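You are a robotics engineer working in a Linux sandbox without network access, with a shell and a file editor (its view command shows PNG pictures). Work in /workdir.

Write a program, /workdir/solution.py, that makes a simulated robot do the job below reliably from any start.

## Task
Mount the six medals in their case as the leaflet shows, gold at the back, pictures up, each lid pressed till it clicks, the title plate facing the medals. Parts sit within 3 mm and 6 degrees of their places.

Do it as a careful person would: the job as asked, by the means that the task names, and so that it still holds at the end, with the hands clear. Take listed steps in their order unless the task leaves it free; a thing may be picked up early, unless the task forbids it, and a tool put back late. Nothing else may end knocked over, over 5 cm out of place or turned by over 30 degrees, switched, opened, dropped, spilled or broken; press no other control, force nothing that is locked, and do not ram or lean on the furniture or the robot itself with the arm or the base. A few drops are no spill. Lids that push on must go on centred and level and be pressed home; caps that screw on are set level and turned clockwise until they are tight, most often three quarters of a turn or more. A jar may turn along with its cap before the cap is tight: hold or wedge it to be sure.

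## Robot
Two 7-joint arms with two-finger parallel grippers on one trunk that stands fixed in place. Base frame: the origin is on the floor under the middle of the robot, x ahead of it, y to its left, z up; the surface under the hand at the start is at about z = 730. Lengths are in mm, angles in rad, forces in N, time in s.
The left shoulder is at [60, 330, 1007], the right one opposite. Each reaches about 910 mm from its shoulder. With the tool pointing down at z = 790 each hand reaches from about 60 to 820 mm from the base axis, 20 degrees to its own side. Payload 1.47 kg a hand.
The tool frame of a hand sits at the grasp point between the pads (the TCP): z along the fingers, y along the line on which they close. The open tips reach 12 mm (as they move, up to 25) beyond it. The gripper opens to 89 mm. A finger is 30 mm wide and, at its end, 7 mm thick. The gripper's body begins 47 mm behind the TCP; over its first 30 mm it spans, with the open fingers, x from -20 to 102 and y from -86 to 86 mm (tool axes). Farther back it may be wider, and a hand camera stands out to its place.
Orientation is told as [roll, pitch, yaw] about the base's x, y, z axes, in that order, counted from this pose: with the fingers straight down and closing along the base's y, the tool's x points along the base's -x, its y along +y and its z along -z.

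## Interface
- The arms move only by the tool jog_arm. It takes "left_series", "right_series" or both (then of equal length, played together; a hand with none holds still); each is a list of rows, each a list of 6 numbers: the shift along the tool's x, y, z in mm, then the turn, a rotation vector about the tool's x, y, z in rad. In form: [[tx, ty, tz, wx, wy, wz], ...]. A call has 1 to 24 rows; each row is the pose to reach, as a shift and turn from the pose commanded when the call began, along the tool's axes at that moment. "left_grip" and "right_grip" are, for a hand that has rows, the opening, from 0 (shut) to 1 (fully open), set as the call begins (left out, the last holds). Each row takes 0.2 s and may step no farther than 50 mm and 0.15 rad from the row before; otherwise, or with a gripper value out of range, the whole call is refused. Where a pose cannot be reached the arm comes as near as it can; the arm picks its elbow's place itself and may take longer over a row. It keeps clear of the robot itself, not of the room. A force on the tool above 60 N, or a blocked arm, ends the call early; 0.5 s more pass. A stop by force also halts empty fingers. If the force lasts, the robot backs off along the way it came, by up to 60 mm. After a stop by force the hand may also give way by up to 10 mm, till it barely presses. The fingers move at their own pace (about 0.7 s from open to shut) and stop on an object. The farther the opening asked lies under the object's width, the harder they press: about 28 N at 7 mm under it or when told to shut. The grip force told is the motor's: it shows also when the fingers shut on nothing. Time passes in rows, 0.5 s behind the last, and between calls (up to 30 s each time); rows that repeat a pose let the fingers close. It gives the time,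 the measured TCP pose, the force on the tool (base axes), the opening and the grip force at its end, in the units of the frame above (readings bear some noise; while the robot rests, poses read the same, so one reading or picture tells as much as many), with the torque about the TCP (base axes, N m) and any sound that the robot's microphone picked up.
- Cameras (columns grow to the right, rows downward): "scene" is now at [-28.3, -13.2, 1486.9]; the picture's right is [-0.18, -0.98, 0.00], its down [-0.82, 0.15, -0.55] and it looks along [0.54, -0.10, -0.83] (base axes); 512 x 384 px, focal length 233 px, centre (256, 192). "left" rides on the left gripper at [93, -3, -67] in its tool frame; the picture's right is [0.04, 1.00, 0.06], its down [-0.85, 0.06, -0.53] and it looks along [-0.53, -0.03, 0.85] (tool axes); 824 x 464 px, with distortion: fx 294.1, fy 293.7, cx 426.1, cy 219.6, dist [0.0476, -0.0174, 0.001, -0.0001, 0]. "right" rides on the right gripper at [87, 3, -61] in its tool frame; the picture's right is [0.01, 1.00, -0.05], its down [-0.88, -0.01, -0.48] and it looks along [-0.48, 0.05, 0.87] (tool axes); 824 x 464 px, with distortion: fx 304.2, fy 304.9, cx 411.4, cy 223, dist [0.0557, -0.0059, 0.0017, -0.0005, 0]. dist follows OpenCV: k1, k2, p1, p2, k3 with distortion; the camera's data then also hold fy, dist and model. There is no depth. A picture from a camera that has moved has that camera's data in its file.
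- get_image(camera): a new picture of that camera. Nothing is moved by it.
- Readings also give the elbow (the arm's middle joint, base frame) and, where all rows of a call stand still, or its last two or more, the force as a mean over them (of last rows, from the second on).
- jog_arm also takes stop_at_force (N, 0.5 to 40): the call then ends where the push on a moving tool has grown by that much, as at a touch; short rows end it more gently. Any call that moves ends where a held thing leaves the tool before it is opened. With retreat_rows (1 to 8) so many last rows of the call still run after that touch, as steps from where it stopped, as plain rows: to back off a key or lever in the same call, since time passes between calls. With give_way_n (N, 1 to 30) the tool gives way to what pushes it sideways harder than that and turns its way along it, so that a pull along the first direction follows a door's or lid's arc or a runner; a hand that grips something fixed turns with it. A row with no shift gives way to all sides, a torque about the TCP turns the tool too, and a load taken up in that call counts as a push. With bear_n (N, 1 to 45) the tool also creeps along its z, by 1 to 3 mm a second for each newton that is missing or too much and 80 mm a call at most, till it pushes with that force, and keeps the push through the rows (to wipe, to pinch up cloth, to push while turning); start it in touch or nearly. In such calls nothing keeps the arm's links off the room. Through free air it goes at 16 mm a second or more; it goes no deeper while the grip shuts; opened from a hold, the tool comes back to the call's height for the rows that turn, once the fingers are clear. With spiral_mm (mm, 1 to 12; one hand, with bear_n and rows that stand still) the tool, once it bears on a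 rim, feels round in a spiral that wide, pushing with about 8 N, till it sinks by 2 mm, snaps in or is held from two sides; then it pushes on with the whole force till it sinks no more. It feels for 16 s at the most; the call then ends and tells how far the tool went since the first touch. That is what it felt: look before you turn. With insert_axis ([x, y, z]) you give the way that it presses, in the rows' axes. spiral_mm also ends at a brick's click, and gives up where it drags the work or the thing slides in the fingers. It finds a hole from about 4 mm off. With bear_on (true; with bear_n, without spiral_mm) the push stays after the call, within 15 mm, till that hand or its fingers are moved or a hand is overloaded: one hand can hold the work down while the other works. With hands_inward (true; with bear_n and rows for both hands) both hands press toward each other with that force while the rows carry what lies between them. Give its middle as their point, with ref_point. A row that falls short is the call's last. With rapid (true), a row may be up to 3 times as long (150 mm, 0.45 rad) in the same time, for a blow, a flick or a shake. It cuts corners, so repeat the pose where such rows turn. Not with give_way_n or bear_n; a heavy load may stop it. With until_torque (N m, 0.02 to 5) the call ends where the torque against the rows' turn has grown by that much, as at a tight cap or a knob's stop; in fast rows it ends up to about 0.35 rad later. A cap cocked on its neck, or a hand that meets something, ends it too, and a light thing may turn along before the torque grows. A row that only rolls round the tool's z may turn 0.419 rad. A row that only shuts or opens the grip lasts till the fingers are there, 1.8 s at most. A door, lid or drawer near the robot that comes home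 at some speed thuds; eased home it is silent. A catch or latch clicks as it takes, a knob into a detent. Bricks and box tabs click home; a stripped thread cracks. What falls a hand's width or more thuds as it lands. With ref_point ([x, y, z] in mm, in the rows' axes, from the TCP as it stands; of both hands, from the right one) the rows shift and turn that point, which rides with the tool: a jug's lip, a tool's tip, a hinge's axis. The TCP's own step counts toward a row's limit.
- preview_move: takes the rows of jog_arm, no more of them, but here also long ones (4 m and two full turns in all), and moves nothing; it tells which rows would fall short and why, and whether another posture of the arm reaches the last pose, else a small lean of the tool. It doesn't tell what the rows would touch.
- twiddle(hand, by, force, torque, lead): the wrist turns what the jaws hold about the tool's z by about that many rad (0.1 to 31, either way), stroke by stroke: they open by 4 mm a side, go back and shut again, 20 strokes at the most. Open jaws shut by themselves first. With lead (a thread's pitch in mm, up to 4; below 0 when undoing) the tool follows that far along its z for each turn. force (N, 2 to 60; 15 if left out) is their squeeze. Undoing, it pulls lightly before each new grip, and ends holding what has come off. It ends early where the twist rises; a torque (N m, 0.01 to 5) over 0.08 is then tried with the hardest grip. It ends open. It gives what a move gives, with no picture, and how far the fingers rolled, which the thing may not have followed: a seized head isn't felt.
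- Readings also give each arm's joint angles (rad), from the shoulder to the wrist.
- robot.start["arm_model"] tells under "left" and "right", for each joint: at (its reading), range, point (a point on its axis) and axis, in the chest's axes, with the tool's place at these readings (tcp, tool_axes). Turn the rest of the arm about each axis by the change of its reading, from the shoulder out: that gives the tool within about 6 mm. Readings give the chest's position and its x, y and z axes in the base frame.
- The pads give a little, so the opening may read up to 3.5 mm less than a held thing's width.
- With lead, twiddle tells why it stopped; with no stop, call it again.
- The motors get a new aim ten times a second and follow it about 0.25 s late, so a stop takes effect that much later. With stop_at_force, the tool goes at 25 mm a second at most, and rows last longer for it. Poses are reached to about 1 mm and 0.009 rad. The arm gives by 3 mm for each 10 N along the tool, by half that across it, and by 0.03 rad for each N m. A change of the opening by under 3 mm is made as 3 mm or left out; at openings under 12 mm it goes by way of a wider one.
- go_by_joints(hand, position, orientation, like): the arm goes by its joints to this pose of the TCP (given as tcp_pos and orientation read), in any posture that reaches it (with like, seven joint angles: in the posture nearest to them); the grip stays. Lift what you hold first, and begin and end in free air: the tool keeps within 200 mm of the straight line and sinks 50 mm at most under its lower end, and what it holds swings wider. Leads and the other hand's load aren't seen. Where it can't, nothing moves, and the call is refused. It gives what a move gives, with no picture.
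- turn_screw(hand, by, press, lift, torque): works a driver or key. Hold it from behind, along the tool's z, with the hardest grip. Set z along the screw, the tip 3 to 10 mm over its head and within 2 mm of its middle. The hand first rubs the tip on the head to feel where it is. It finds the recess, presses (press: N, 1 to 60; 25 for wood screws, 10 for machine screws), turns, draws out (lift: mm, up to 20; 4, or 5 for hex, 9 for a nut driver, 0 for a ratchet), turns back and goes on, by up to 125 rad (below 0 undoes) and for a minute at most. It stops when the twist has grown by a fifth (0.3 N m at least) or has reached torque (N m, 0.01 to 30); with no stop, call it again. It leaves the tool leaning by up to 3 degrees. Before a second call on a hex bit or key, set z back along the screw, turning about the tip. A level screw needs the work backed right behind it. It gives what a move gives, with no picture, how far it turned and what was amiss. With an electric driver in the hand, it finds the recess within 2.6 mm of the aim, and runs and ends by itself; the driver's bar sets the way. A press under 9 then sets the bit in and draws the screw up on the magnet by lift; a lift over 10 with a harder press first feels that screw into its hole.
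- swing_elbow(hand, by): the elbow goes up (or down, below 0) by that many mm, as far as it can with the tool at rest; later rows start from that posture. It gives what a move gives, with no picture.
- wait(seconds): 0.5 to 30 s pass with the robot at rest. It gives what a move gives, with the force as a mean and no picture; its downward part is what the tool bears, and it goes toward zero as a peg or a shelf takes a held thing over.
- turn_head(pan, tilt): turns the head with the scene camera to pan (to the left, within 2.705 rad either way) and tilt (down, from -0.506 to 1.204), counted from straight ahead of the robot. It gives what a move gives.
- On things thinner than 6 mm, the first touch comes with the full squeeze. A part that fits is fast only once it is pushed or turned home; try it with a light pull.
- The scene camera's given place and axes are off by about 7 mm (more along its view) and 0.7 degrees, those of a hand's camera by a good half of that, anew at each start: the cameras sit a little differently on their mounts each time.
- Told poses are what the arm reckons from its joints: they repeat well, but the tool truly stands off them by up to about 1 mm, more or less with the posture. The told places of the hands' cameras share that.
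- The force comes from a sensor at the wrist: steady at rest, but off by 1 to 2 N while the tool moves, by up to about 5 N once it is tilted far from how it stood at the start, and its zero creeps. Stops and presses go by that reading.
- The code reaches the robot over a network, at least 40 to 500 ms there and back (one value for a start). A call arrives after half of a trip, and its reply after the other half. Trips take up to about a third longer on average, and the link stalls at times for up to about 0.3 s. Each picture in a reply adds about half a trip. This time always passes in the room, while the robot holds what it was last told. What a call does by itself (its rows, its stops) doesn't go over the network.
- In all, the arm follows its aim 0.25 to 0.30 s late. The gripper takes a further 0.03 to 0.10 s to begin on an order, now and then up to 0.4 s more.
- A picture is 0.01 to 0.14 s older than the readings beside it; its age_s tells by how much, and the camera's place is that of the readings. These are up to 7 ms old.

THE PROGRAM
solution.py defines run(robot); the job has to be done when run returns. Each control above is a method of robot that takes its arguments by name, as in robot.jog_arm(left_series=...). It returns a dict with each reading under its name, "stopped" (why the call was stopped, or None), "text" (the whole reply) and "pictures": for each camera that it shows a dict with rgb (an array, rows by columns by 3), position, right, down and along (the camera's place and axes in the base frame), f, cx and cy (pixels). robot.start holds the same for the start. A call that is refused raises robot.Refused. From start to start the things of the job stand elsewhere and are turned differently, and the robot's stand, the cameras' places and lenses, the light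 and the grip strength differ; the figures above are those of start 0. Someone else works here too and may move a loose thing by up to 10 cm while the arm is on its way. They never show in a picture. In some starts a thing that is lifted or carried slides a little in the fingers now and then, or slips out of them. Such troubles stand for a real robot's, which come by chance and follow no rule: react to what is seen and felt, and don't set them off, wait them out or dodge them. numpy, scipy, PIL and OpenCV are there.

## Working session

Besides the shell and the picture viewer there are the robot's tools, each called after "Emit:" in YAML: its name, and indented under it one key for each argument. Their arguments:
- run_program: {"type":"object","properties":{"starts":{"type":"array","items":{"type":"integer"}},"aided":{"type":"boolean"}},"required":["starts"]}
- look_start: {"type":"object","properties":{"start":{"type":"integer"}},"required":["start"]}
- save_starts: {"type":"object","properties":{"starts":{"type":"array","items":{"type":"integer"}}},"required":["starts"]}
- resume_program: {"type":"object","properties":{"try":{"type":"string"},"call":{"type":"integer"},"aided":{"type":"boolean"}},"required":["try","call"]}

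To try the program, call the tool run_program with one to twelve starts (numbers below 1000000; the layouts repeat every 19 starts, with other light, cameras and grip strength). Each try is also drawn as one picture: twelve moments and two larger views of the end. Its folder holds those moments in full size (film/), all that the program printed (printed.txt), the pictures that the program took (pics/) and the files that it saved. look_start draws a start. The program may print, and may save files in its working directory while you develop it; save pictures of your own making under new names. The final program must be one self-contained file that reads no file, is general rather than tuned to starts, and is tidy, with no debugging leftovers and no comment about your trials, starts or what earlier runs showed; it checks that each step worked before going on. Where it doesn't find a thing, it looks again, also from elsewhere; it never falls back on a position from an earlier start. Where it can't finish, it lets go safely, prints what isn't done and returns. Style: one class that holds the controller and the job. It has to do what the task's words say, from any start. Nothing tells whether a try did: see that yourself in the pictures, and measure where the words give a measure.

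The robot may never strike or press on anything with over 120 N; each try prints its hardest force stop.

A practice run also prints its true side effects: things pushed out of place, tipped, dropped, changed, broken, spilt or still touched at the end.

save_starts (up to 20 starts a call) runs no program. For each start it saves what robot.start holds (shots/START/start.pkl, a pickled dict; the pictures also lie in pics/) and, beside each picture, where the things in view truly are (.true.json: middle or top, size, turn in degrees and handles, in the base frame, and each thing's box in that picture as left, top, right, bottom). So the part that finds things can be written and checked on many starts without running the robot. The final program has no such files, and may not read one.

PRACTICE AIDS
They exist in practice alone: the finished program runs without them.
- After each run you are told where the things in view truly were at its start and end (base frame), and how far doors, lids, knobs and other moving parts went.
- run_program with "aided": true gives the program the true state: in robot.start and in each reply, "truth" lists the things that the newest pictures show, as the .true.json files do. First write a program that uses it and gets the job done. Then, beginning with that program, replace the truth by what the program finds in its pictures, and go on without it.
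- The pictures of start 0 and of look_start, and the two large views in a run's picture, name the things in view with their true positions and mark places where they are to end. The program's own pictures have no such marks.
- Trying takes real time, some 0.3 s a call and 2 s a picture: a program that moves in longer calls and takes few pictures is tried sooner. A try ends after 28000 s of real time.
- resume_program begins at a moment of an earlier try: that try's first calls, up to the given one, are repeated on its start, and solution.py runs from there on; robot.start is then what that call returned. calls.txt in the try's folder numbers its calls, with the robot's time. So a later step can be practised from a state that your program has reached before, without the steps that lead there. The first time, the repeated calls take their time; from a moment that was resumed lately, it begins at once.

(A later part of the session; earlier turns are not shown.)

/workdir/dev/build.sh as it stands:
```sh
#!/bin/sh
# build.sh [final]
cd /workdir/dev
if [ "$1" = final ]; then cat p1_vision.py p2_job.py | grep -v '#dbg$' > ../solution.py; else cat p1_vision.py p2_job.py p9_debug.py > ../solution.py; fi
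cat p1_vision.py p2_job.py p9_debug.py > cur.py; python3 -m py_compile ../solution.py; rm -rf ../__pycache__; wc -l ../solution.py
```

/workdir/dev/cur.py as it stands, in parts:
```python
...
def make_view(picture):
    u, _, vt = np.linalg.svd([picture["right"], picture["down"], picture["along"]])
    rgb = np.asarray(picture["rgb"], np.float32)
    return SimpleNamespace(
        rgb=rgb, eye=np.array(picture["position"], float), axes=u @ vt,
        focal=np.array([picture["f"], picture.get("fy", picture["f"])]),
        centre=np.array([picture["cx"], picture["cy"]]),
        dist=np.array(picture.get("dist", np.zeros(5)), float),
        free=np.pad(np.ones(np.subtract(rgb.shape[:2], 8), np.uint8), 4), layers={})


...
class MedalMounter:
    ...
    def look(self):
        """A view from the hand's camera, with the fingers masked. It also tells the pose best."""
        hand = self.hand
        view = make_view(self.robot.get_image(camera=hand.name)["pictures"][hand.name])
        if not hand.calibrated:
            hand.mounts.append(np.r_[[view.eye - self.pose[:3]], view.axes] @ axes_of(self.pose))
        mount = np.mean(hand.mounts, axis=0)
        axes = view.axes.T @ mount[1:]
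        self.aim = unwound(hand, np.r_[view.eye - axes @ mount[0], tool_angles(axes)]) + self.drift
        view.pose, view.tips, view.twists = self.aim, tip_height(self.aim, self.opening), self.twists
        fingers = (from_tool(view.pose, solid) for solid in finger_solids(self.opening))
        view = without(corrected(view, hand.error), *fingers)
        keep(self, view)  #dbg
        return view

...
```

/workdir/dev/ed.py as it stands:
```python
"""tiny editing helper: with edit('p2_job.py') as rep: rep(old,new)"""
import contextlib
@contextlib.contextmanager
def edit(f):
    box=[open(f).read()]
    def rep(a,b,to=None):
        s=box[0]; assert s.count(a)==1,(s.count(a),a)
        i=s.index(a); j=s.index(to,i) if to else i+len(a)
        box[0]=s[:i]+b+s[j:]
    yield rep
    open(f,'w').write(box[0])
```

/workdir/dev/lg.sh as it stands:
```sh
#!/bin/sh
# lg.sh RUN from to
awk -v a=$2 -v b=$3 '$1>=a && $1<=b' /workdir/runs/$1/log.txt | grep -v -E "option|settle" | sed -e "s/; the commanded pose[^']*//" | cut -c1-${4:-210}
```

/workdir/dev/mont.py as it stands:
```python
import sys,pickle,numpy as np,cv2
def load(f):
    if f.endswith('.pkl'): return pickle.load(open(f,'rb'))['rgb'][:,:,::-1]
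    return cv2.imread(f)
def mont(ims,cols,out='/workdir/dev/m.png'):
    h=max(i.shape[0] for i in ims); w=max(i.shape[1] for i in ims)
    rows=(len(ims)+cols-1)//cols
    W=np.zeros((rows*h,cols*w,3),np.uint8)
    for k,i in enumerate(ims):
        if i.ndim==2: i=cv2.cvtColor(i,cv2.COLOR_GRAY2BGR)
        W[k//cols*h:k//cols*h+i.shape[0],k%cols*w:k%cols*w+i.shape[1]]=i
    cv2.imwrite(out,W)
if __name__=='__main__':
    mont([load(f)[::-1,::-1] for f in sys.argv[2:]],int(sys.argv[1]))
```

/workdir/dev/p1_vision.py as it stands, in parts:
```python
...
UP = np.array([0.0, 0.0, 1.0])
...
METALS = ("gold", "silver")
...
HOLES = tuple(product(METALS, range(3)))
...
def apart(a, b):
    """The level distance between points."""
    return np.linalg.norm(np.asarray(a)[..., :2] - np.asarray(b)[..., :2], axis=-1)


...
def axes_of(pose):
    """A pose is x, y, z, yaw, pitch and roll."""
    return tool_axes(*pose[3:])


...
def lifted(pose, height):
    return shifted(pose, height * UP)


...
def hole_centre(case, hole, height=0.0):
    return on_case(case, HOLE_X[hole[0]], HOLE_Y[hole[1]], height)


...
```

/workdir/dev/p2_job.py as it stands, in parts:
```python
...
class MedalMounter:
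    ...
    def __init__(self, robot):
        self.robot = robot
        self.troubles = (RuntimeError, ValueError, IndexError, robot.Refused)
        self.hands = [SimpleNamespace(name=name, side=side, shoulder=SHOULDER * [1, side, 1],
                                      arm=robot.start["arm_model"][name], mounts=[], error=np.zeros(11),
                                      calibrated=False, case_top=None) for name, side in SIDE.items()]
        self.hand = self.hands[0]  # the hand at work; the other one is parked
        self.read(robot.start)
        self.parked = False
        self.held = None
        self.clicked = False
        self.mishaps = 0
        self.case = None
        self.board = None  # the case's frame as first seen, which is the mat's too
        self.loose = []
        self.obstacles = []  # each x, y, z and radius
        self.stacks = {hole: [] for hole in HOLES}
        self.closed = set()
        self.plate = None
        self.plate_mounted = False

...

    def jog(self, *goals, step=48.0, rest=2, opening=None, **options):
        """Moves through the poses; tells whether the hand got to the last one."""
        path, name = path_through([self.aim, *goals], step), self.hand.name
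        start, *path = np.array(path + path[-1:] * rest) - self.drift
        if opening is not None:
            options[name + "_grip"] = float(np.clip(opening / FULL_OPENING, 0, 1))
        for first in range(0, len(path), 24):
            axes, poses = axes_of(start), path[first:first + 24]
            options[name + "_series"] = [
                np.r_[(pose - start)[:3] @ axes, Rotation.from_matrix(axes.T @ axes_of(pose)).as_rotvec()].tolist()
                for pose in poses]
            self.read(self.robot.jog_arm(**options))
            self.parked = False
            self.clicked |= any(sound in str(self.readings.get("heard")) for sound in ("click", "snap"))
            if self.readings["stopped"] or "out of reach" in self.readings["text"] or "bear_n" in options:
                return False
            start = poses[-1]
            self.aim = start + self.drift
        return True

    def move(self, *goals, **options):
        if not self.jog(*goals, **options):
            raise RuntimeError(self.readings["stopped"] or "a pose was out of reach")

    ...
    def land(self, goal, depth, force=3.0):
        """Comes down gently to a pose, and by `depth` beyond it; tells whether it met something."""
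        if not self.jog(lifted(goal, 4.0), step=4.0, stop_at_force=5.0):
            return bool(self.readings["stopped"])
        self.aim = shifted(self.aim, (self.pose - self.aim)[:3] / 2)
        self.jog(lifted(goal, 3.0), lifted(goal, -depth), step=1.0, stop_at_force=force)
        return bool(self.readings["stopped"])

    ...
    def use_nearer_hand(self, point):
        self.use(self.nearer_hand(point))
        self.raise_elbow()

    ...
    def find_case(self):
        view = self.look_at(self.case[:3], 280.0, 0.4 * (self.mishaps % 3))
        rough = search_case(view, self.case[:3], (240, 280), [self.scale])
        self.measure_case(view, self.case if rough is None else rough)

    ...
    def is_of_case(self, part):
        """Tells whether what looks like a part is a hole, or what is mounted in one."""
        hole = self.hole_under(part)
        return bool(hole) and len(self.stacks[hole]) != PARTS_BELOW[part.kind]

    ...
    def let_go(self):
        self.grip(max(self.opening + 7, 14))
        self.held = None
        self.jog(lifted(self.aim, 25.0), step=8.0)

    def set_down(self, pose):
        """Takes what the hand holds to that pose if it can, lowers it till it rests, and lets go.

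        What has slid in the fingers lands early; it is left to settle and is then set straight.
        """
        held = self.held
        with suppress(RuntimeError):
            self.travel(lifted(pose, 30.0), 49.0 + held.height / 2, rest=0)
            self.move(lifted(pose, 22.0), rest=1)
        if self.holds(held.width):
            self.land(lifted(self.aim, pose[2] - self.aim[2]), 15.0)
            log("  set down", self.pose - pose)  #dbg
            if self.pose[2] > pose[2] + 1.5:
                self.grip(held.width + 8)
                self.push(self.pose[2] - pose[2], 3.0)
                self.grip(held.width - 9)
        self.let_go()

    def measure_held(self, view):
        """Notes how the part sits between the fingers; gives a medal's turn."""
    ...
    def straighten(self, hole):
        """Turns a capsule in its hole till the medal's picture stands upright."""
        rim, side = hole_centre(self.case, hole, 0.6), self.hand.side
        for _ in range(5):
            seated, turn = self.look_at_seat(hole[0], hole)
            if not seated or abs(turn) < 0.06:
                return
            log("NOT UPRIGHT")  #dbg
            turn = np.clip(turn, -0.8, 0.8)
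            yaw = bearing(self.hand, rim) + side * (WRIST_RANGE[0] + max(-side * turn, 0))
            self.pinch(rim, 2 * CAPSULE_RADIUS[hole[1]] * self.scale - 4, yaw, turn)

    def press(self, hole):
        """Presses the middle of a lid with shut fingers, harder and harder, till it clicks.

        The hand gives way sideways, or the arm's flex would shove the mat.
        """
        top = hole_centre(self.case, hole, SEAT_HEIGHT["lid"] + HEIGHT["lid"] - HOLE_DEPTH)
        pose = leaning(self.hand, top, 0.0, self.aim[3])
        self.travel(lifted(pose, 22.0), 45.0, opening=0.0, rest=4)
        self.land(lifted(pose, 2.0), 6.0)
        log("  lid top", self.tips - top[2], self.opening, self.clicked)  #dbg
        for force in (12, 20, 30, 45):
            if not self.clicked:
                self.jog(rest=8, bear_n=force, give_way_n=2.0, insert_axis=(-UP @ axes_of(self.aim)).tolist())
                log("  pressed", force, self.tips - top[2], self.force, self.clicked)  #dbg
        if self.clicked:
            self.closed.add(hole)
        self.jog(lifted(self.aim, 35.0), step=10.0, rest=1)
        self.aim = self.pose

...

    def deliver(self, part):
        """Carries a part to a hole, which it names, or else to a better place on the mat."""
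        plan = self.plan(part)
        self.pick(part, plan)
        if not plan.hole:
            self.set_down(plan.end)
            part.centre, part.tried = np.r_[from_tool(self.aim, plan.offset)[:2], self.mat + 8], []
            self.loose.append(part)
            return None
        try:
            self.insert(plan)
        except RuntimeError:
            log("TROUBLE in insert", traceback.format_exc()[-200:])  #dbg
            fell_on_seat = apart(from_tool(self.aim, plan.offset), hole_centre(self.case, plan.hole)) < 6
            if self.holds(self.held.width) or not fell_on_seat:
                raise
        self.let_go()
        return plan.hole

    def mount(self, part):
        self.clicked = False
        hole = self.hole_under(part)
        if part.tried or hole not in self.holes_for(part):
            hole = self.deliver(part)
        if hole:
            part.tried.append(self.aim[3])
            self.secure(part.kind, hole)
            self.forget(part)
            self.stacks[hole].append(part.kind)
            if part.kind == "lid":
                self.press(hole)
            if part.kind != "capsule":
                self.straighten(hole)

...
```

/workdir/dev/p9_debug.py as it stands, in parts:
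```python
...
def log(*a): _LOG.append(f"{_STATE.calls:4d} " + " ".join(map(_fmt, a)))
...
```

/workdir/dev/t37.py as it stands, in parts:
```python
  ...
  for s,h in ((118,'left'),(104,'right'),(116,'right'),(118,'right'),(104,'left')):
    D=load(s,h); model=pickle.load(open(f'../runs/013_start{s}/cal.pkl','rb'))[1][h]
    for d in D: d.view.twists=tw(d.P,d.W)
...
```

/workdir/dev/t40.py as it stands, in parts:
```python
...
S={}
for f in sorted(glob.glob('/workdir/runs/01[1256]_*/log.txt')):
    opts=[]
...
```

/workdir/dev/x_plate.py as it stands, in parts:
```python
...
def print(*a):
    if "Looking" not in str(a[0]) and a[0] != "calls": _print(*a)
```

```bash
cd /workdir/dev; grep -o "heard: [a-z ,]*" ../runs/01[0-7]_*/log.txt | sed 's|../runs/||; s|/log.txt||' | grep -v "snap$" | sort | uniq -c | head -20; echo; grep -E "seated\? gold \(gold 2\)" ../runs/017_start220/log.txt | cut -c1-110; grep -E "seated\? silver \(silver 0\)" ../runs/017_start223/log.txt | cut -c1-110; grep -E "seated\? silver \(silver 1\)" ../runs/017_start207/log.txt | cut -c1-110; cat > t42.py <<'E'
import glob,re,sys,numpy as np
np.set_printoptions(suppress=True,precision=2,linewidth=200)
num=lambda s:[float(x) for x in re.findall(r'-?\d+\.\d+',s)]
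A=[]
for f in sorted(glob.glob(f'/workdir/runs/{sys.argv[1]}_*/log.txt')):
    last={}; after=False
    for l in open(f):
        w=l.split()
        if len(w)<3: continue
        if w[1]=='pressed': after=True; F=float(w[2])
        if w[1]=='seated?' and w[2] in('gold','silver'):
            k=(w[3],w[4]); v=num(l)
            if after: A.append(v+[v[5]-last[k],F,int(w[4][0]),int(f.split('start')[1][:3])])
            last[k]=v[5]; after=False
A=np.array(A); print(len(A)); print(np.percentile(A[:,:8],[0,5,50,95,100],axis=0)); print(A[abs(A[:,7])>.035])
E
python3 t42.py 017
```

```text
      1 017_start203:heard: pop

 292   seated? gold (gold 2) [2.11 1.06 -1.46] [0.00 -0.01 -0.03] 0.93
 293   seated? gold (gold 2) [1.21 1.02 -0.40] [0.01 -0.00 -0.03] 0.92
 412   seated? gold (gold 2) [-0.81 1.03 0.89] [0.02 -0.07 -2.52] 0.32
 343   seated? silver (silver 0) [-0.41 -0.83 -0.46] [0.01 0.00 -0.02] 0.93
 344   seated? silver (silver 0) [-0.34 -0.82 -0.54] [0.01 0.00 -0.02] 0.93
 451   seated? silver (silver 0) [-3.31 4.25 0.67] [0.05 0.03 -1.75] 0.30
 326   seated? silver (silver 1) [0.19 -0.13 -0.46] [0.00 -0.00 -0.06] 0.93
 327   seated? silver (silver 1) [0.22 -0.13 -0.50] [0.00 -0.00 -0.05] 0.93
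 511   seated? silver (silver 1) [2.77 2.26 0.76] [-0.05 -0.11 -2.81] 0.37
72
[[-4.72 -3.8  -1.86 -0.17 -0.16 -3.23  0.26 -3.27]
 [-3.4  -2.21 -1.31 -0.09 -0.08 -3.03  0.27 -3.04]
 [ 0.22  0.11 -0.28  0.    0.01 -0.02  0.36 -0.  ]
 [ 2.73  4.06  1.17  0.08  0.11  2.42  0.9   2.42]
 [ 3.84  4.88  1.86  0.1   0.2   3.08  0.92  3.08]]
[[  1.69   4.88  -0.49  -0.01  -0.03  -1.21   0.32  -1.25  45.     0.   192.  ]
 [  3.22   3.85  -0.32  -0.04   0.09  -3.14   0.39  -3.11  45.     1.   192.  ]
 [ -2.06   1.15  -0.87   0.08   0.04   1.01   0.26   1.02  45.     2.   192.  ]
 [  2.61   1.07  -0.05   0.05  -0.09   1.95   0.29   1.93  45.     2.   192.  ]
 [  0.67  -1.25  -0.53  -0.04   0.    -0.06   0.42  -0.04  12.     0.   202.  ]
 [  0.8   -0.26  -0.82   0.05  -0.02   0.04   0.4    0.04  12.     0.   202.  ]
 [ -1.04   0.72   1.3   -0.04   0.09  -0.07   0.6   -0.05  12.     1.   202.  ]
 [  1.72   1.48  -0.07  -0.09  -0.04  -1.06   0.36  -1.07  30.     2.   203.  ]
 [ -1.59   0.6   -0.94  -0.02   0.01  -1.89   0.27  -1.88  45.     2.   203.  ]
 [  0.21   4.27  -0.57  -0.03   0.11  -1.33   0.35  -1.34  45.     0.   203.  ]
 [  1.66   0.27  -1.67   0.04   0.07   0.12   0.35   0.07  20.     0.   205.  ]
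 [ -1.22  -0.13  -0.6   -0.11  -0.02  -2.89   0.34  -2.89  30.     2.   205.  ]
 [  2.69  -1.37   0.88  -0.01   0.12  -1.62   0.31  -1.59  30.     1.   205.  ]
 [ -0.57   1.3    0.56   0.06   0.06  -2.22   0.36  -2.2   30.     2.   206.  ]
 [  0.45   0.02  -0.6    0.1   -0.03   0.09   0.39   0.04  20.     0.   206.  ]
 [  1.96   0.01   0.4    0.08   0.09   1.95   0.37   1.95  30.     2.   206.  ]
 [  1.89   2.45  -0.73   0.04   0.07  -1.27   0.33  -1.3   30.     1.   206.  ]
 [  2.18  -1.23   0.93  -0.01  -0.01  -3.14   0.35  -3.13  20.     0.   206.  ]
 [  0.73  -3.66   0.37   0.08   0.01   2.26   0.27   2.26  20.     1.   206.  ]
 [  2.66  -0.07   0.85  -0.04   0.15  -0.92   0.36  -0.94  20.     0.   207.  ]
 [  1.26   1.24   1.32   0.06   0.04  -2.27   0.38  -2.27  30.     2.   207.  ]
 [ -0.34  -0.35  -0.76  -0.04   0.07  -0.06   0.36  -0.06  20.     0.   207.  ]
 [  1.24   3.68   1.14   0.02  -0.16   1.57   0.34   1.56  20.     1.   207.  ]
 [  2.77   2.26   0.76  -0.05  -0.11  -2.81   0.37  -2.76  30.     1.   207.  ]
 [ -2.39   3.75  -0.28   0.02   0.05   2.39   0.33   2.39  20.     2.   207.  ]
 [  3.84   1.5    1.03  -0.01   0.06  -0.84   0.35  -0.81  20.     0.   208.  ]
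 [ -4.32   3.09   1.86  -0.    -0.05   2.51   0.3    2.46  20.     2.   208.  ]
 [ -1.37   2.92   0.57  -0.03   0.06   2.29   0.33   2.29  20.     1.   208.  ]
 [ -0.87  -1.14  -0.19  -0.09   0.01  -0.08   0.64  -0.11  12.     0.   217.  ]
 [  0.41   2.08  -0.4   -0.06  -0.01   1.54   0.34   1.55  20.     1.   217.  ]
 [  0.81  -0.78   0.78  -0.03  -0.02  -1.53   0.35  -1.55  20.     1.   217.  ]
 [ -2.93   2.62   0.16  -0.03   0.01   2.45   0.27   2.45  20.     2.   217.  ]
 [ -2.95  -2.87   0.13   0.04  -0.04  -3.23   0.32  -3.27  20.     2.   218.  ]
 [ -1.43   3.29   0.23   0.06   0.03  -1.83   0.37  -1.83  20.     0.   218.  ]
 [ -4.04  -0.21   0.57  -0.04  -0.03   2.24   0.32   2.23  20.     1.   218.  ]
 [  1.51   0.01  -0.82  -0.01  -0.01  -0.33   0.89  -0.36  45.     2.   218.  ]
 [ -1.88   0.04  -0.3   -0.09   0.14  -0.08   0.38  -0.05  30.     0.   218.  ]
 [  0.57  -3.8    0.39   0.03   0.11   1.16   0.32   1.18  30.     0.   219.  ]
 [ -2.81   3.03  -0.16   0.06   0.01  -3.09   0.28  -3.11  20.     2.   219.  ]
 [ -0.69  -1.02  -0.96  -0.14   0.01  -0.11   0.3   -0.1   20.     2.   219.  ]
 [  3.63  -0.28  -0.58  -0.03   0.05   0.52   0.37   0.51  20.     1.   219.  ]
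 [  0.64   0.13  -0.69   0.01   0.07  -0.08   0.36  -0.07  20.     0.   219.  ]
 [ -4.72   3.06   0.53   0.02   0.06  -1.74   0.29  -1.73  30.     0.   220.  ]
 [ -0.81   1.03   0.89   0.02  -0.07  -2.52   0.32  -2.49  30.     2.   220.  ]
 [ -1.21   4.67   0.21   0.04  -0.04  -1.39   0.32  -1.41  30.     0.   220.  ]
 [ -3.18   3.71  -0.9    0.02   0.05   3.08   0.26   3.08  30.     1.   220.  ]
 [ -2.08   3.91  -0.64   0.03  -0.14  -2.98   0.33  -2.99  30.     1.   220.  ]
 [ -2.6    0.09  -0.14  -0.05  -0.     2.7    0.3    2.71  30.     2.   220.  ]
 [  1.45  -2.88   0.44   0.02   0.09   1.16   0.31   1.16  30.     0.   223.  ]
 [ -0.49  -0.99   1.21  -0.07  -0.04   2.31   0.37   2.31  30.     2.   223.  ]
 [ -3.31   4.25   0.67   0.05   0.03  -1.75   0.3   -1.73  30.     0.   223.  ]
 [ -1.52   2.26  -0.09  -0.17   0.04   2.03   0.36   2.01  30.     2.   223.  ]
 [ -3.51   0.84  -0.1   -0.05   0.2    0.29   0.43   0.27  30.     1.   223.  ]]
```

```bash
cd /workdir/dev && ./lg.sh 017_start218 625 680 170 | grep -E "plate|set down|INJECT|<|gripped" | grep -v "plate edge" | head -40; ./lg.sh 017_start217 583 602 170 | grep -E "plate|set down|INJECT|<" | grep -v "plate edge"| head
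```

```text
 625       <jog_arm> ['heard: snap']
 628       <swing_elbow> ['left hand out of reach, approached as far as the arm can: row 1']
 630 plate [563.74 -33.34 764.32 0.000 0.000 0.195] [563.13 -32.96 762.51 0.000 0.000 0.190]
 636 pick plate left [563.13 -32.96 785.68 1.760 0.000 0.000] [620.84 167.66 786.29 4.825 0.000 0.000] 0.00 [0.49 -0.30 0.40 0.000 0.000 0.010]
 637 INJECT slide 4.08 -1.87
 639   gripped 3.90 26.30 [0.20 0.90 -0.30] [0.75 -1.09 4.26 -0.005 -0.011 0.000]
 640       TRUE title plate [564.0, -33.0, 783.0] 101.00 0
 641       TRUE title plate [622.0, 166.0, 790.0] -84.00 0
 642       TRUE title plate [622.0, 166.0, 781.0] -84.00 0
 643       TRUE title plate [622.0, 166.0, 765.0] -84.00 0
 644   set down [0.76 -0.75 4.13 -0.003 -0.007 -0.000]
 652 plate [620.84 167.66 763.12 0.000 0.000 3.254] [620.78 166.27 762.80 0.000 0.000 3.254]
 658 pick plate left [619.22 180.04 788.72 1.683 0.900 0.000] [770.63 -14.11 817.03 1.683 0.900 0.000] 0.00 [-0.28 -0.87 0.55 0.000 0.000 0.000]
 659 INJECT slide 10.66 -0.53
 661   gripped 3.90 26.10 [-1.70 2.30 -1.50] [-1.09 8.37 6.36 -0.001 -0.001 -0.001]
 663       TRUE title plate [769.0, -36.0, 810.0] -84.00 1
 665       TRUE title plate [768.0, -37.0, 793.0] -83.00 0
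 666   felt plate [-0.27 0.17 -6.11 -0.005 0.004 -0.004]
 667       TRUE title plate [772.0, -37.0, 803.0] -83.00 1
 667 TROUBLE the title plate had slid in the fingers 
 669       TRUE title plate [624.0, 160.0, 791.0] -84.00 0
 670       TRUE title plate [624.0, 160.0, 782.0] -84.00 0
 671       TRUE title plate [624.0, 160.0, 765.0] -84.00 0
 672   set down [1.27 0.61 6.78 -0.005 0.002 -0.004]
 676       TRUE title plate [621.0, 161.0, 765.0] -84.00 8
 677       TRUE title plate [603.0, 159.0, 749.0] -84.00 90
 584 pick plate right [533.94 -80.93 783.54 -1.671 -0.300 0.000] [746.56 -97.24 810.92 -4.801 -0.300 0.000] 0.00 [-0.01 -0.04 -0.18 0.000 0.000 0.000]
 585 INJECT slide 5.31 3.04
 588       <jog_arm> ['stopped in row 5 (right hand): the held thing left the tool']
 599 plate [606.70 -288.96 756.75 0.000 0.000 3.053] None
```

```bash
cd /workdir/dev && cat > t43.py <<'E'
import glob,json,os,re
from cur import *
from mont import mont
def pics(r):
    calls=[int(l.split()[0]) for l in open(f'/workdir/runs/{r}/calls.txt') if 'get_image' in l]
    F=sorted([f for f in glob.glob(f'/workdir/runs/{r}/pics/*.png') if '/000_' not in f],key=lambda f:int(os.path.basename(f).split('_')[0]))
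    return dict(zip(calls,F))
def cam(f):
    d=json.load(open(f[:-4]+'.json')); return d
if __name__=='__main__':
    ims=[]
    for s,c in((218,554),(220,412),(223,451),(203,397),(207,511),(203,461)):
        P=pics(f'017_start{s}'); b=max(k for k in P if k<c); A,B=cam(P[b]),cam(P[c])
        R=lambda d:np.array([d['right'],d['down'],d['along']])
        print(s,b,c,Rotation.from_matrix(R(B).T@R(A)).as_rotvec(),np.subtract(B['position'],A['position']))
        if len(ims)<8: ims+=[np.ascontiguousarray(cv2.resize(cv2.imread(P[k])[::-1,::-1][100:340,270:540],None,fx=1.4,fy=1.4)) for k in(b,c)]
    mont(ims,4)
E
python3 t43.py 2>&1 | tail -8
```

```text
218 547 554 [0.003 0.074 0.002] [ 0.2 -1.3  5.2]
220 404 412 [-0.003  0.091 -0.   ] [-6.8 -3.4  0.3]
223 443 451 [-0.01   0.012 -0.002] [-4.3 -2.4 -0.4]
203 388 397 [-0.014 -0.007  0.004] [ 0.1  0.6 15.9]
207 503 511 [-0.018  0.011 -0.   ] [-3.6 -2.3 -2. ]
203 452 461 [-0.02  -0.004 -0.001] [-0.7  1.7 15. ]
```

View /workdir/dev/m.png

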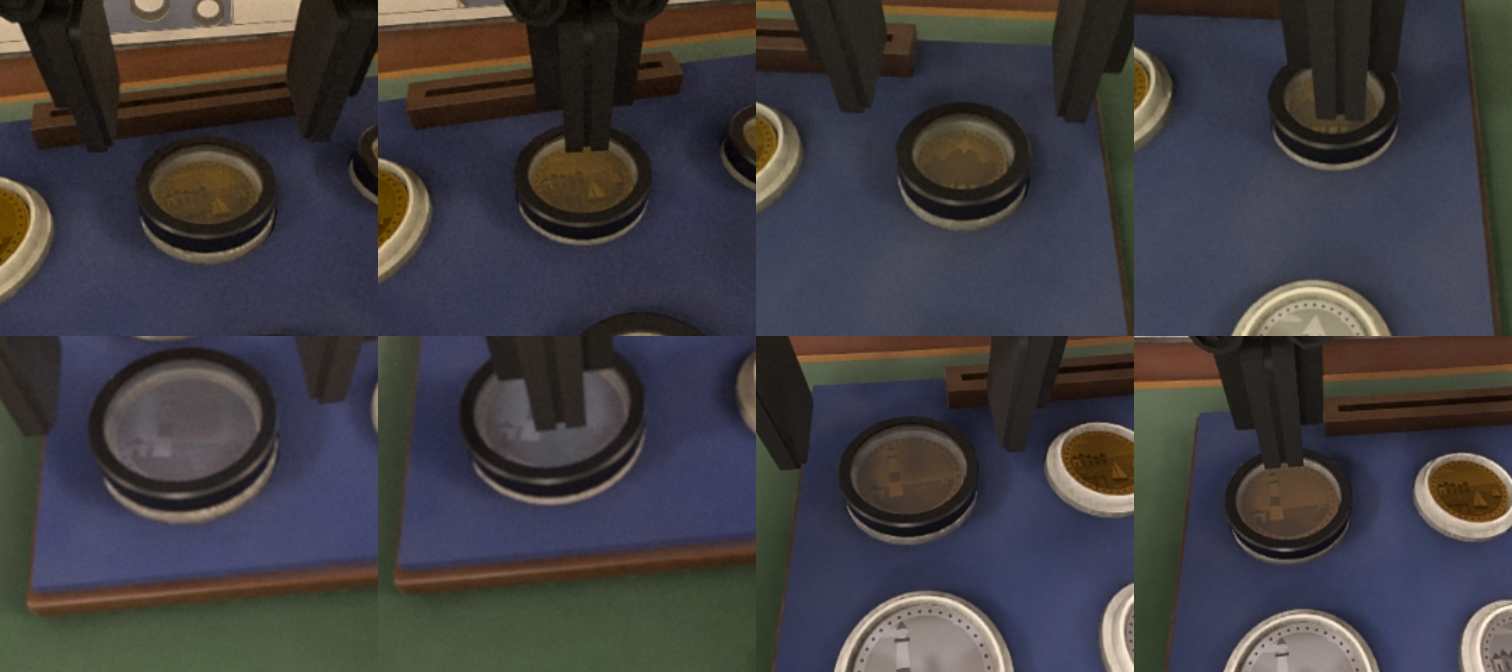

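```bash
cd /workdir/dev && cp p1_vision.py p1_v015.bak && cp p2_job.py p2_v015.bak && python3 - <<'E'
from ed import edit
with edit('p2_job.py') as rep:
    rep('''        self.held = None
        self.clicked = False
''','''        self.held = None
''')
    rep('''            self.clicked |= any(sound in str(self.readings.get("heard")) for sound in ("click", "snap"))
''','''            self.listen()
''')
    rep('''    def jog(self, *goals''','''    def listen(self):
        """Notes when the lid under the hand clicks home, or pops off again."""
        heard = str(self.readings.get("heard"))
        for hole in HOLES:
            if len(self.stacks[hole]) > 1 and apart(hole_centre(self.case, hole), self.pose) < 35:
                if "click" in heard or "snap" in heard:
                    self.closed.add(hole)
                if "pop" in heard:
                    self.closed.discard(hole)

    def jog(self, *goals''')
    rep('''        rim, side = hole_centre(self.case, hole, 0.6), self.hand.side
''','''        rim, side = hole_centre(self.case, hole, 4.8 if "lid" in self.stacks[hole] else 0.6), self.hand.side
''')
    rep('''"""Turns a capsule in its hole till the medal's picture stands upright."""''','''"""Turns a capsule in its hole, a closed one by its lid alone, till the medal's picture stands upright."""''')
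    rep('''        log("  lid top"''','''        log("  lid top", self.tips - top[2], self.opening, hole in self.closed)  #dbg
        for force in (12, 20, 29, 38, 45):
            if hole not in self.closed:
                self.jog(rest=8, bear_n=force, give_way_n=2.0, insert_axis=(-UP @ axes_of(self.aim)).tolist())
                log("  pressed", force, self.tips - top[2], self.force, hole in self.closed)  #dbg
        self.jog(lifted(self.aim, 35.0), step=10.0, rest=0)
        self.grip(70.0)
        self.straighten(hole)

    def close_lids(self):
        """Presses again, twice at most, each lid that has not clicked or has come off."""
        for hole in 2 * HOLES:
            if hole not in self.closed:
                self.use_nearer_hand(hole_centre(self.case, hole))
                self.find_case()
                self.press(hole)
        return True

''','    def deliver(self')
    rep('''        self.clicked = False
        hole = self.hole_under''','''        hole = self.hole_under''')
    rep('''            if part.kind != "capsule":
                self.straighten''','''            elif part.kind in METALS:
                self.straighten''')
    rep('''                self.grip(held.width - 9)
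        self.let_go()''','''                self.grip(held.width - 9)
                self.move(lifted(self.aim, 6.0))
                self.land(lifted(self.aim, -6.0), 6.0)
        self.let_go()''')
    rep('''it is left to settle and is then set straight.''','''it is left to settle, taken anew and set down again.''')
E
grep -n clicked p2_job.py; ./build.sh
cat > x_plate.py <<'E'

_Base = MedalMounter
class MedalMounter(_Base):
    def pick_plate(self, plan):
        rng = vars(_STATE).setdefault("rng", np.random.default_rng(int(self.case[0] * 1000)))
        n = _STATE.n = getattr(_STATE, "n", 0) + 1
        if n <= 4:
            def grip(opening):
                del self.grip
                dz, th = rng.uniform(3, 12), rng.uniform(-.06, .06)
                log("INJECT slide", dz, th * 100)
                self.move(self.aim + np.r_[-dz * axes_of(self.aim)[:, 2], 0, th, 0]); self.grip(opening)
            self.grip = grip
        try: super().pick_plate(plan)
        finally: vars(self).pop("grip", None)
    def straighten(self, hole):
        done = vars(_STATE).setdefault("turned", [])
        if "lid" in self.stacks[hole] and hole not in done:
            done.append(hole); real = self.look_at_seat
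            def fake(kind, hole):
                del self.look_at_seat; real(kind, hole); log("INJECT turn"); return True, (0.15, -0.25, 0.35)[hole[1]]
            self.look_at_seat = fake
        super().straighten(hole)
_print = print
def print(*a):
    if "Looking" not in str(a[0]) and a[0] != "calls": _print(*a)
E
cat p1_vision.py p2_job.py p9_debug.py x_plate.py > ../solution.py; python3 -m py_compile ../solution.py; rm -rf ../__pycache__
```

```text
644:        """Presses again, twice at most, each lid that has not clicked or has come off."""
1741 ../solution.py
```

Emit:
run_program:
  starts: [218,237,203,220,223,236]
  aided: true

```text
start 218: the program ran to its end; ended at 1783 s after 992 calls; force stops 0; side effects: none; picture: runs/018_start218/film.png
truly, at the start (base frame, mm): large capsule middle [774.0, 363.0, 753.0], turned 10.0 degrees; large gold medal middle [545.0, 220.0, 758.0], turned -101.0 degrees; large capsule middle [691.0, -249.0, 753.0], turned -77.0 degrees; large silver medal middle [612.0, -325.0, 758.0], turned 75.0 degrees; medium capsule middle [484.0, 326.0, 753.0], turned -10.0 degrees; medium gold medal middle [561.0, 139.0, 758.0], turned 102.0 degrees; medium capsule middle [489.0, 160.0, 753.0], turned 60.0 degrees; medium silver medal middle [603.0, -240.0, 758.0], turned 110.0 degrees; small capsule middle [756.0, -440.0, 753.0], turned -77.0 degrees; small gold medal middle [535.0, 306.0, 758.0], turned 98.0 degrees; small capsule middle [650.0, 212.0, 753.0], turned -81.0 degrees; small silver medal middle [617.0, -409.0, 758.0], turned 85.0 degrees; title plate middle [564.0, -34.0, 765.0], turned 101.0 degrees; large capsule lid middle [800.0, -321.0, 751.0], turned 164.0 degrees; large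 capsule lid middle [612.0, 282.0, 751.0], turned 131.0 degrees; medium capsule lid middle [857.0, -375.0, 751.0], turned -9.0 degrees
truly, at the end (base frame, mm): large capsule middle [710.0, 42.0, 766.0], turned 10.0 degrees; large gold medal middle [710.0, 41.0, 769.0], turned -83.0 degrees; large capsule middle [635.0, 34.0, 766.0], turned -58.0 degrees; large silver medal middle [636.0, 34.0, 769.0], turned -84.0 degrees; medium capsule middle [718.0, -37.0, 766.0], turned -8.0 degrees; medium gold medal middle [717.0, -38.0, 769.0], turned -83.0 degrees; medium capsule middle [644.0, -46.0, 766.0], turned 61.0 degrees; medium silver medal middle [644.0, -46.0, 769.0], turned -83.0 degrees; small capsule middle [726.0, -111.0, 766.0], turned -58.0 degrees; small gold medal middle [726.0, -112.0, 769.0], turned -84.0 degrees; small capsule middle [653.0, -119.0, 766.0], turned -87.0 degrees; small silver medal middle [653.0, -119.0, 769.0], turned -83.0 degrees; title plate middle [769.0, -28.0, 783.0], turned -84.0 degrees; large capsule lid middle [635.0, 34.0, 772.0], turned -173.0 degrees; large capsule lid middle [710.0, 42.0, 772.0], turned 121.0 degrees; medium capsule lid middle [718.0, -37.0, 772.0], turned 15.0 degrees
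The medals and the title plate are mounted.

start 237: the program ran to its end; ended at 2478 s after 1371 calls; force stops 0; side effects: none; picture: runs/018_start237/film.png
truly, at the start (base frame, mm): large capsule middle [774.0, 363.0, 753.0], turned 10.0 degrees; large gold medal middle [545.0, 220.0, 758.0], turned -101.0 degrees; large capsule middle [691.0, -249.0, 753.0], turned -77.0 degrees; large silver medal middle [612.0, -325.0, 758.0], turned 75.0 degrees; medium capsule middle [484.0, 327.0, 753.0], turned -10.0 degrees; medium gold medal middle [561.0, 139.0, 758.0], turned 102.0 degrees; medium capsule middle [489.0, 160.0, 753.0], turned 60.0 degrees; medium silver medal middle [603.0, -240.0, 758.0], turned 110.0 degrees; small capsule middle [756.0, -440.0, 753.0], turned -77.0 degrees; small gold medal middle [535.0, 306.0, 758.0], turned 98.0 degrees; small capsule middle [650.0, 212.0, 753.0], turned -81.0 degrees; small silver medal middle [617.0, -409.0, 758.0], turned 85.0 degrees; title plate middle [564.0, -34.0, 765.0], turned 101.0 degrees; large capsule lid middle [800.0, -321.0, 751.0], turned 164.0 degrees; large capsule lid middle [612.0, 282.0, 751.0], turned 131.0 degrees; medium capsule lid middle [857.0, -375.0, 751.0], turned -9.0 degrees
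truly, at the end (base frame, mm): large capsule middle [712.0, 41.0, 766.0], turned -4.0 degrees; large gold medal middle [712.0, 41.0, 769.0], turned -83.0 degrees; large capsule middle [638.0, 33.0, 766.0], turned -58.0 degrees; large silver medal middle [638.0, 33.0, 769.0], turned -83.0 degrees; medium capsule middle [721.0, -39.0, 766.0], turned -27.0 degrees; medium gold medal middle [721.0, -38.0, 769.0], turned -84.0 degrees; medium capsule middle [647.0, -46.0, 766.0], turned 61.0 degrees; medium silver medal middle [647.0, -46.0, 769.0], turned -84.0 degrees; small capsule middle [729.0, -112.0, 766.0], turned -53.0 degrees; small gold medal middle [729.0, -112.0, 769.0], turned -83.0 degrees; small capsule middle [656.0, -120.0, 766.0], turned -64.0 degrees; small silver medal middle [656.0, -121.0, 769.0], turned -63.0 degrees; title plate middle [641.0, 164.0, 749.0], turned -83.0 degrees; large capsule lid middle [712.0, 41.0, 772.0], turned -170.0 degrees; large capsule lid middle [638.0, 33.0, 772.0], turned 124.0 degrees; medium capsule lid middle [721.0, -39.0, 772.0], turned 9.0 degrees
Not done: title plate

start 203: the program ran to its end; ended at 1443 s after 827 calls; force stops 0; side effects: none; picture: runs/018_start203/film.png
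truly, at the start (base frame, mm): large capsule middle [689.0, -389.0, 744.0], turned 76.0 degrees; large gold medal middle [518.0, -382.0, 748.0], turned -84.0 degrees; large capsule middle [466.0, 117.0, 744.0], turned -136.0 degrees; large silver medal middle [536.0, 150.0, 748.0], turned -82.0 degrees; medium capsule middle [717.0, -463.0, 744.0], turned 30.0 degrees; medium gold medal middle [525.0, 74.0, 748.0], turned -85.0 degrees; medium capsule middle [798.0, 229.0, 739.0], turned -92.0 degrees; medium silver medal middle [521.0, -302.0, 748.0], turned -92.0 degrees; small capsule middle [636.0, 143.0, 744.0], turned -61.0 degrees; small gold medal middle [536.0, 236.0, 748.0], turned 83.0 degrees; small capsule middle [572.0, -509.0, 744.0], turned -172.0 degrees; small silver medal middle [514.0, -464.0, 748.0], turned -101.0 degrees; title plate middle [470.0, -124.0, 754.0], turned 102.0 degrees; large capsule lid middle [613.0, -304.0, 741.0], turned 38.0 degrees; large capsule lid middle [646.0, 68.0, 741.0], turned 81.0 degrees; medium capsule lid middle [593.0, -383.0, 741.0], turned 145.0 degrees
truly, at the end (base frame, mm): large capsule middle [663.0, -45.0, 756.0], turned 98.0 degrees; large gold medal middle [663.0, -45.0, 758.0], turned -92.0 degrees; large capsule middle [591.0, -44.0, 756.0], turned -139.0 degrees; large silver medal middle [591.0, -43.0, 758.0], turned -92.0 degrees; medium capsule middle [660.0, -123.0, 756.0], turned 62.0 degrees; medium gold medal middle [660.0, -124.0, 758.0], turned -92.0 degrees; medium capsule middle [589.0, -121.0, 756.0], turned -99.0 degrees; medium silver medal middle [589.0, -121.0, 758.0], turned -92.0 degrees; small capsule middle [586.0, -193.0, 756.0], turned -79.0 degrees; small gold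 medal middle [658.0, -195.0, 758.0], turned -91.0 degrees; small capsule middle [658.0, -195.0, 756.0], turned -143.0 degrees; small silver medal middle [586.0, -192.0, 758.0], turned -91.0 degrees; title plate middle [711.0, -121.0, 772.0], turned -92.0 degrees; large capsule lid middle [663.0, -45.0, 761.0], turned 51.0 degrees; large capsule lid middle [591.0, -44.0, 761.0], turned 78.0 degrees; medium capsule lid middle [660.0, -123.0, 761.0], turned 168.0 degrees
The medals and the title plate are mounted.

start 220: the program ran to its end; ended at 1436 s after 786 calls; force stops 0; side effects: none; picture: runs/018_start220/film.png
truly, at the start (base frame, mm): large capsule middle [653.0, 321.0, 743.0], turned 107.0 degrees; large gold medal middle [536.0, -290.0, 748.0], turned 102.0 degrees; large capsule middle [450.0, 162.0, 741.0], turned 12.0 degrees; large silver medal middle [527.0, 282.0, 748.0], turned -113.0 degrees; medium capsule middle [713.0, 357.0, 743.0], turned -41.0 degrees; medium gold medal middle [530.0, 201.0, 748.0], turned -70.0 degrees; medium capsule middle [490.0, 328.0, 743.0], turned -117.0 degrees; medium silver medal middle [537.0, -204.0, 748.0], turned -112.0 degrees; small capsule middle [684.0, 161.0, 743.0], turned -52.0 degrees; small gold medal middle [531.0, -372.0, 748.0], turned 80.0 degrees; small capsule middle [477.0, 234.0, 743.0], turned 61.0 degrees; small silver medal middle [529.0, 365.0, 748.0], turned 87.0 degrees; title plate middle [484.0, -18.0, 755.0], turned 91.0 degrees; large capsule lid middle [790.0, -261.0, 741.0], turned 90.0 degrees; large capsule lid middle [632.0, -183.0, 741.0], turned 44.0 degrees; medium capsule lid middle [716.0, -377.0, 741.0], turned -86.0 degrees
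truly, at the end (base frame, mm): large capsule middle [602.0, 75.0, 756.0], turned 90.0 degrees; large gold medal middle [678.0, 75.0, 759.0], turned -90.0 degrees; large capsule middle [678.0, 75.0, 756.0], turned 16.0 degrees; large silver medal middle [602.0, 74.0, 759.0], turned -90.0 degrees; medium capsule middle [602.0, -7.0, 756.0], turned -62.0 degrees; medium gold medal middle [678.0, -7.0, 759.0], turned -90.0 degrees; medium capsule middle [678.0, -7.0, 756.0], turned 156.0 degrees; medium silver medal middle [602.0, -7.0, 759.0], turned -90.0 degrees; small capsule middle [602.0, -82.0, 756.0], turned -112.0 degrees; small gold medal middle [678.0, -82.0, 759.0], turned -90.0 degrees; small capsule middle [678.0, -82.0, 756.0], turned 61.0 degrees; small silver medal middle [602.0, -82.0, 759.0], turned -89.0 degrees; title plate middle [732.0, -3.0, 774.0], turned -90.0 degrees; large capsule lid middle [678.0, 75.0, 762.0], turned 108.0 degrees; large capsule lid middle [602.0, 75.0, 762.0], turned 50.0 degrees; medium capsule lid middle [602.0, -7.0, 762.0], turned -64.0 degrees
The medals and the title plate are mounted.

start 223: the program ran to its end; ended at 2387 s after 1157 calls; force stops 0; side effects: none; picture: runs/018_start223/film.png
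truly, at the start (base frame, mm): large capsule middle [591.0, 338.0, 756.0], turned 101.0 degrees; large gold medal middle [583.0, -284.0, 761.0], turned -85.0 degrees; large capsule middle [783.0, -293.0, 756.0], turned 92.0 degrees; large silver medal middle [524.0, 261.0, 761.0], turned 68.0 degrees; medium capsule middle [453.0, 301.0, 756.0], turned -51.0 degrees; medium gold medal middle [573.0, -199.0, 761.0], turned -87.0 degrees; medium capsule middle [447.0, 172.0, 752.0], turned -74.0 degrees; medium silver medal middle [532.0, 177.0, 761.0], turned -97.0 degrees; small capsule middle [719.0, -368.0, 756.0], turned -120.0 degrees; small gold medal middle [596.0, -369.0, 761.0], turned 81.0 degrees; small capsule middle [749.0, 390.0, 756.0], turned -77.0 degrees; small silver medal middle [508.0, 341.0, 761.0], turned 116.0 degrees; title plate middle [511.0, -29.0, 767.0], turned 106.0 degrees; large capsule lid middle [601.0, 224.0, 754.0], turned 87.0 degrees; large capsule lid middle [682.0, -215.0, 754.0], turned 171.0 degrees; medium capsule lid middle [845.0, -341.0, 754.0], turned 34.0 degrees
truly, at the end (base frame, mm): large capsule middle [684.0, 79.0, 769.0], turned 88.0 degrees; large gold medal middle [684.0, 79.0, 771.0], turned -83.0 degrees; large capsule middle [612.0, 71.0, 769.0], turned 116.0 degrees; large silver medal middle [612.0, 71.0, 771.0], turned -83.0 degrees; medium capsule middle [694.0, 0.0, 769.0], turned -52.0 degrees; medium gold medal middle [694.0, 1.0, 771.0], turned -82.0 degrees; medium capsule middle [621.0, -8.0, 769.0], turned -71.0 degrees; medium silver medal middle [620.0, -9.0, 771.0], turned -83.0 degrees; small capsule middle [702.0, -71.0, 769.0], turned -100.0 degrees; small gold medal middle [702.0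, -71.0, 771.0], turned -83.0 degrees; small capsule middle [630.0, -80.0, 769.0], turned -103.0 degrees; small silver medal middle [629.0, -80.0, 771.0], turned -82.0 degrees; title plate middle [576.0, 198.0, 752.0], turned -83.0 degrees; large capsule lid middle [684.0, 79.0, 774.0], turned 80.0 degrees; large capsule lid middle [612.0, 71.0, 774.0], turned -162.0 degrees; medium capsule lid middle [694.0, 0.0, 774.0], turned 59.0 degrees
Not done: title plate

start 236: the program ran to its end; ended at 1519 s after 847 calls; force stops 0; side effects: none; picture: runs/018_start236/film.png
truly, at the start (base frame, mm): large capsule middle [780.0, 84.0, 746.0], turned 12.0 degrees; large gold medal middle [538.0, -352.0, 750.0], turned 100.0 degrees; large capsule middle [512.0, 103.0, 746.0], turned 68.0 degrees; large silver medal middle [586.0, 184.0, 750.0], turned 107.0 degrees; medium capsule middle [611.0, -379.0, 746.0], turned 137.0 degrees; medium gold medal middle [574.0, 100.0, 750.0], turned -73.0 degrees; medium capsule middle [816.0, 169.0, 746.0], turned 84.0 degrees; medium silver medal middle [548.0, -272.0, 750.0], turned -73.0 degrees; small capsule middle [739.0, -288.0, 746.0], turned 111.0 degrees; small gold medal middle [530.0, -421.0, 750.0], turned 77.0 degrees; small capsule middle [606.0, -482.0, 746.0], turned 71.0 degrees; small silver medal middle [590.0, 264.0, 750.0], turned -108.0 degrees; title plate middle [534.0, -80.0, 757.0], turned 85.0 degrees; large capsule lid middle [691.0, -355.0, 744.0], turned 9.0 degrees; large capsule lid middle [629.0, -267.0, 744.0], turned 174.0 degrees; medium capsule lid middle [759.0, -447.0, 744.0], turned 80.0 degrees
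truly, at the end (base frame, mm): large capsule middle [703.0, -22.0, 758.0], turned 8.0 degrees; large gold medal middle [704.0, -22.0, 760.0], turned -95.0 degrees; large capsule middle [633.0, -16.0, 758.0], turned 67.0 degrees; large silver medal middle [633.0, -15.0, 760.0], turned -95.0 degrees; medium capsule middle [697.0, -98.0, 758.0], turned 155.0 degrees; medium gold medal middle [696.0, -98.0, 760.0], turned -95.0 degrees; medium capsule middle [626.0, -91.0, 758.0], turned 42.0 degrees; medium silver medal middle [626.0, -92.0, 760.0], turned -96.0 degrees; small capsule middle [690.0, -168.0, 758.0], turned 121.0 degrees; small gold medal middle [690.0, -168.0, 760.0], turned -94.0 degrees; small capsule middle [620.0, -162.0, 758.0], turned 114.0 degrees; small silver medal middle [620.0, -163.0, 760.0], turned -93.0 degrees; title plate middle [747.0, -99.0, 774.0], turned -95.0 degrees; large capsule lid middle [703.0, -22.0, 763.0], turned 26.0 degrees; large capsule lid middle [633.0, -16.0, 763.0], turned -177.0 degrees; medium capsule lid middle [697.0, -98.0, 763.0], turned 107.0 degrees
The medals and the title plate are mounted.
```

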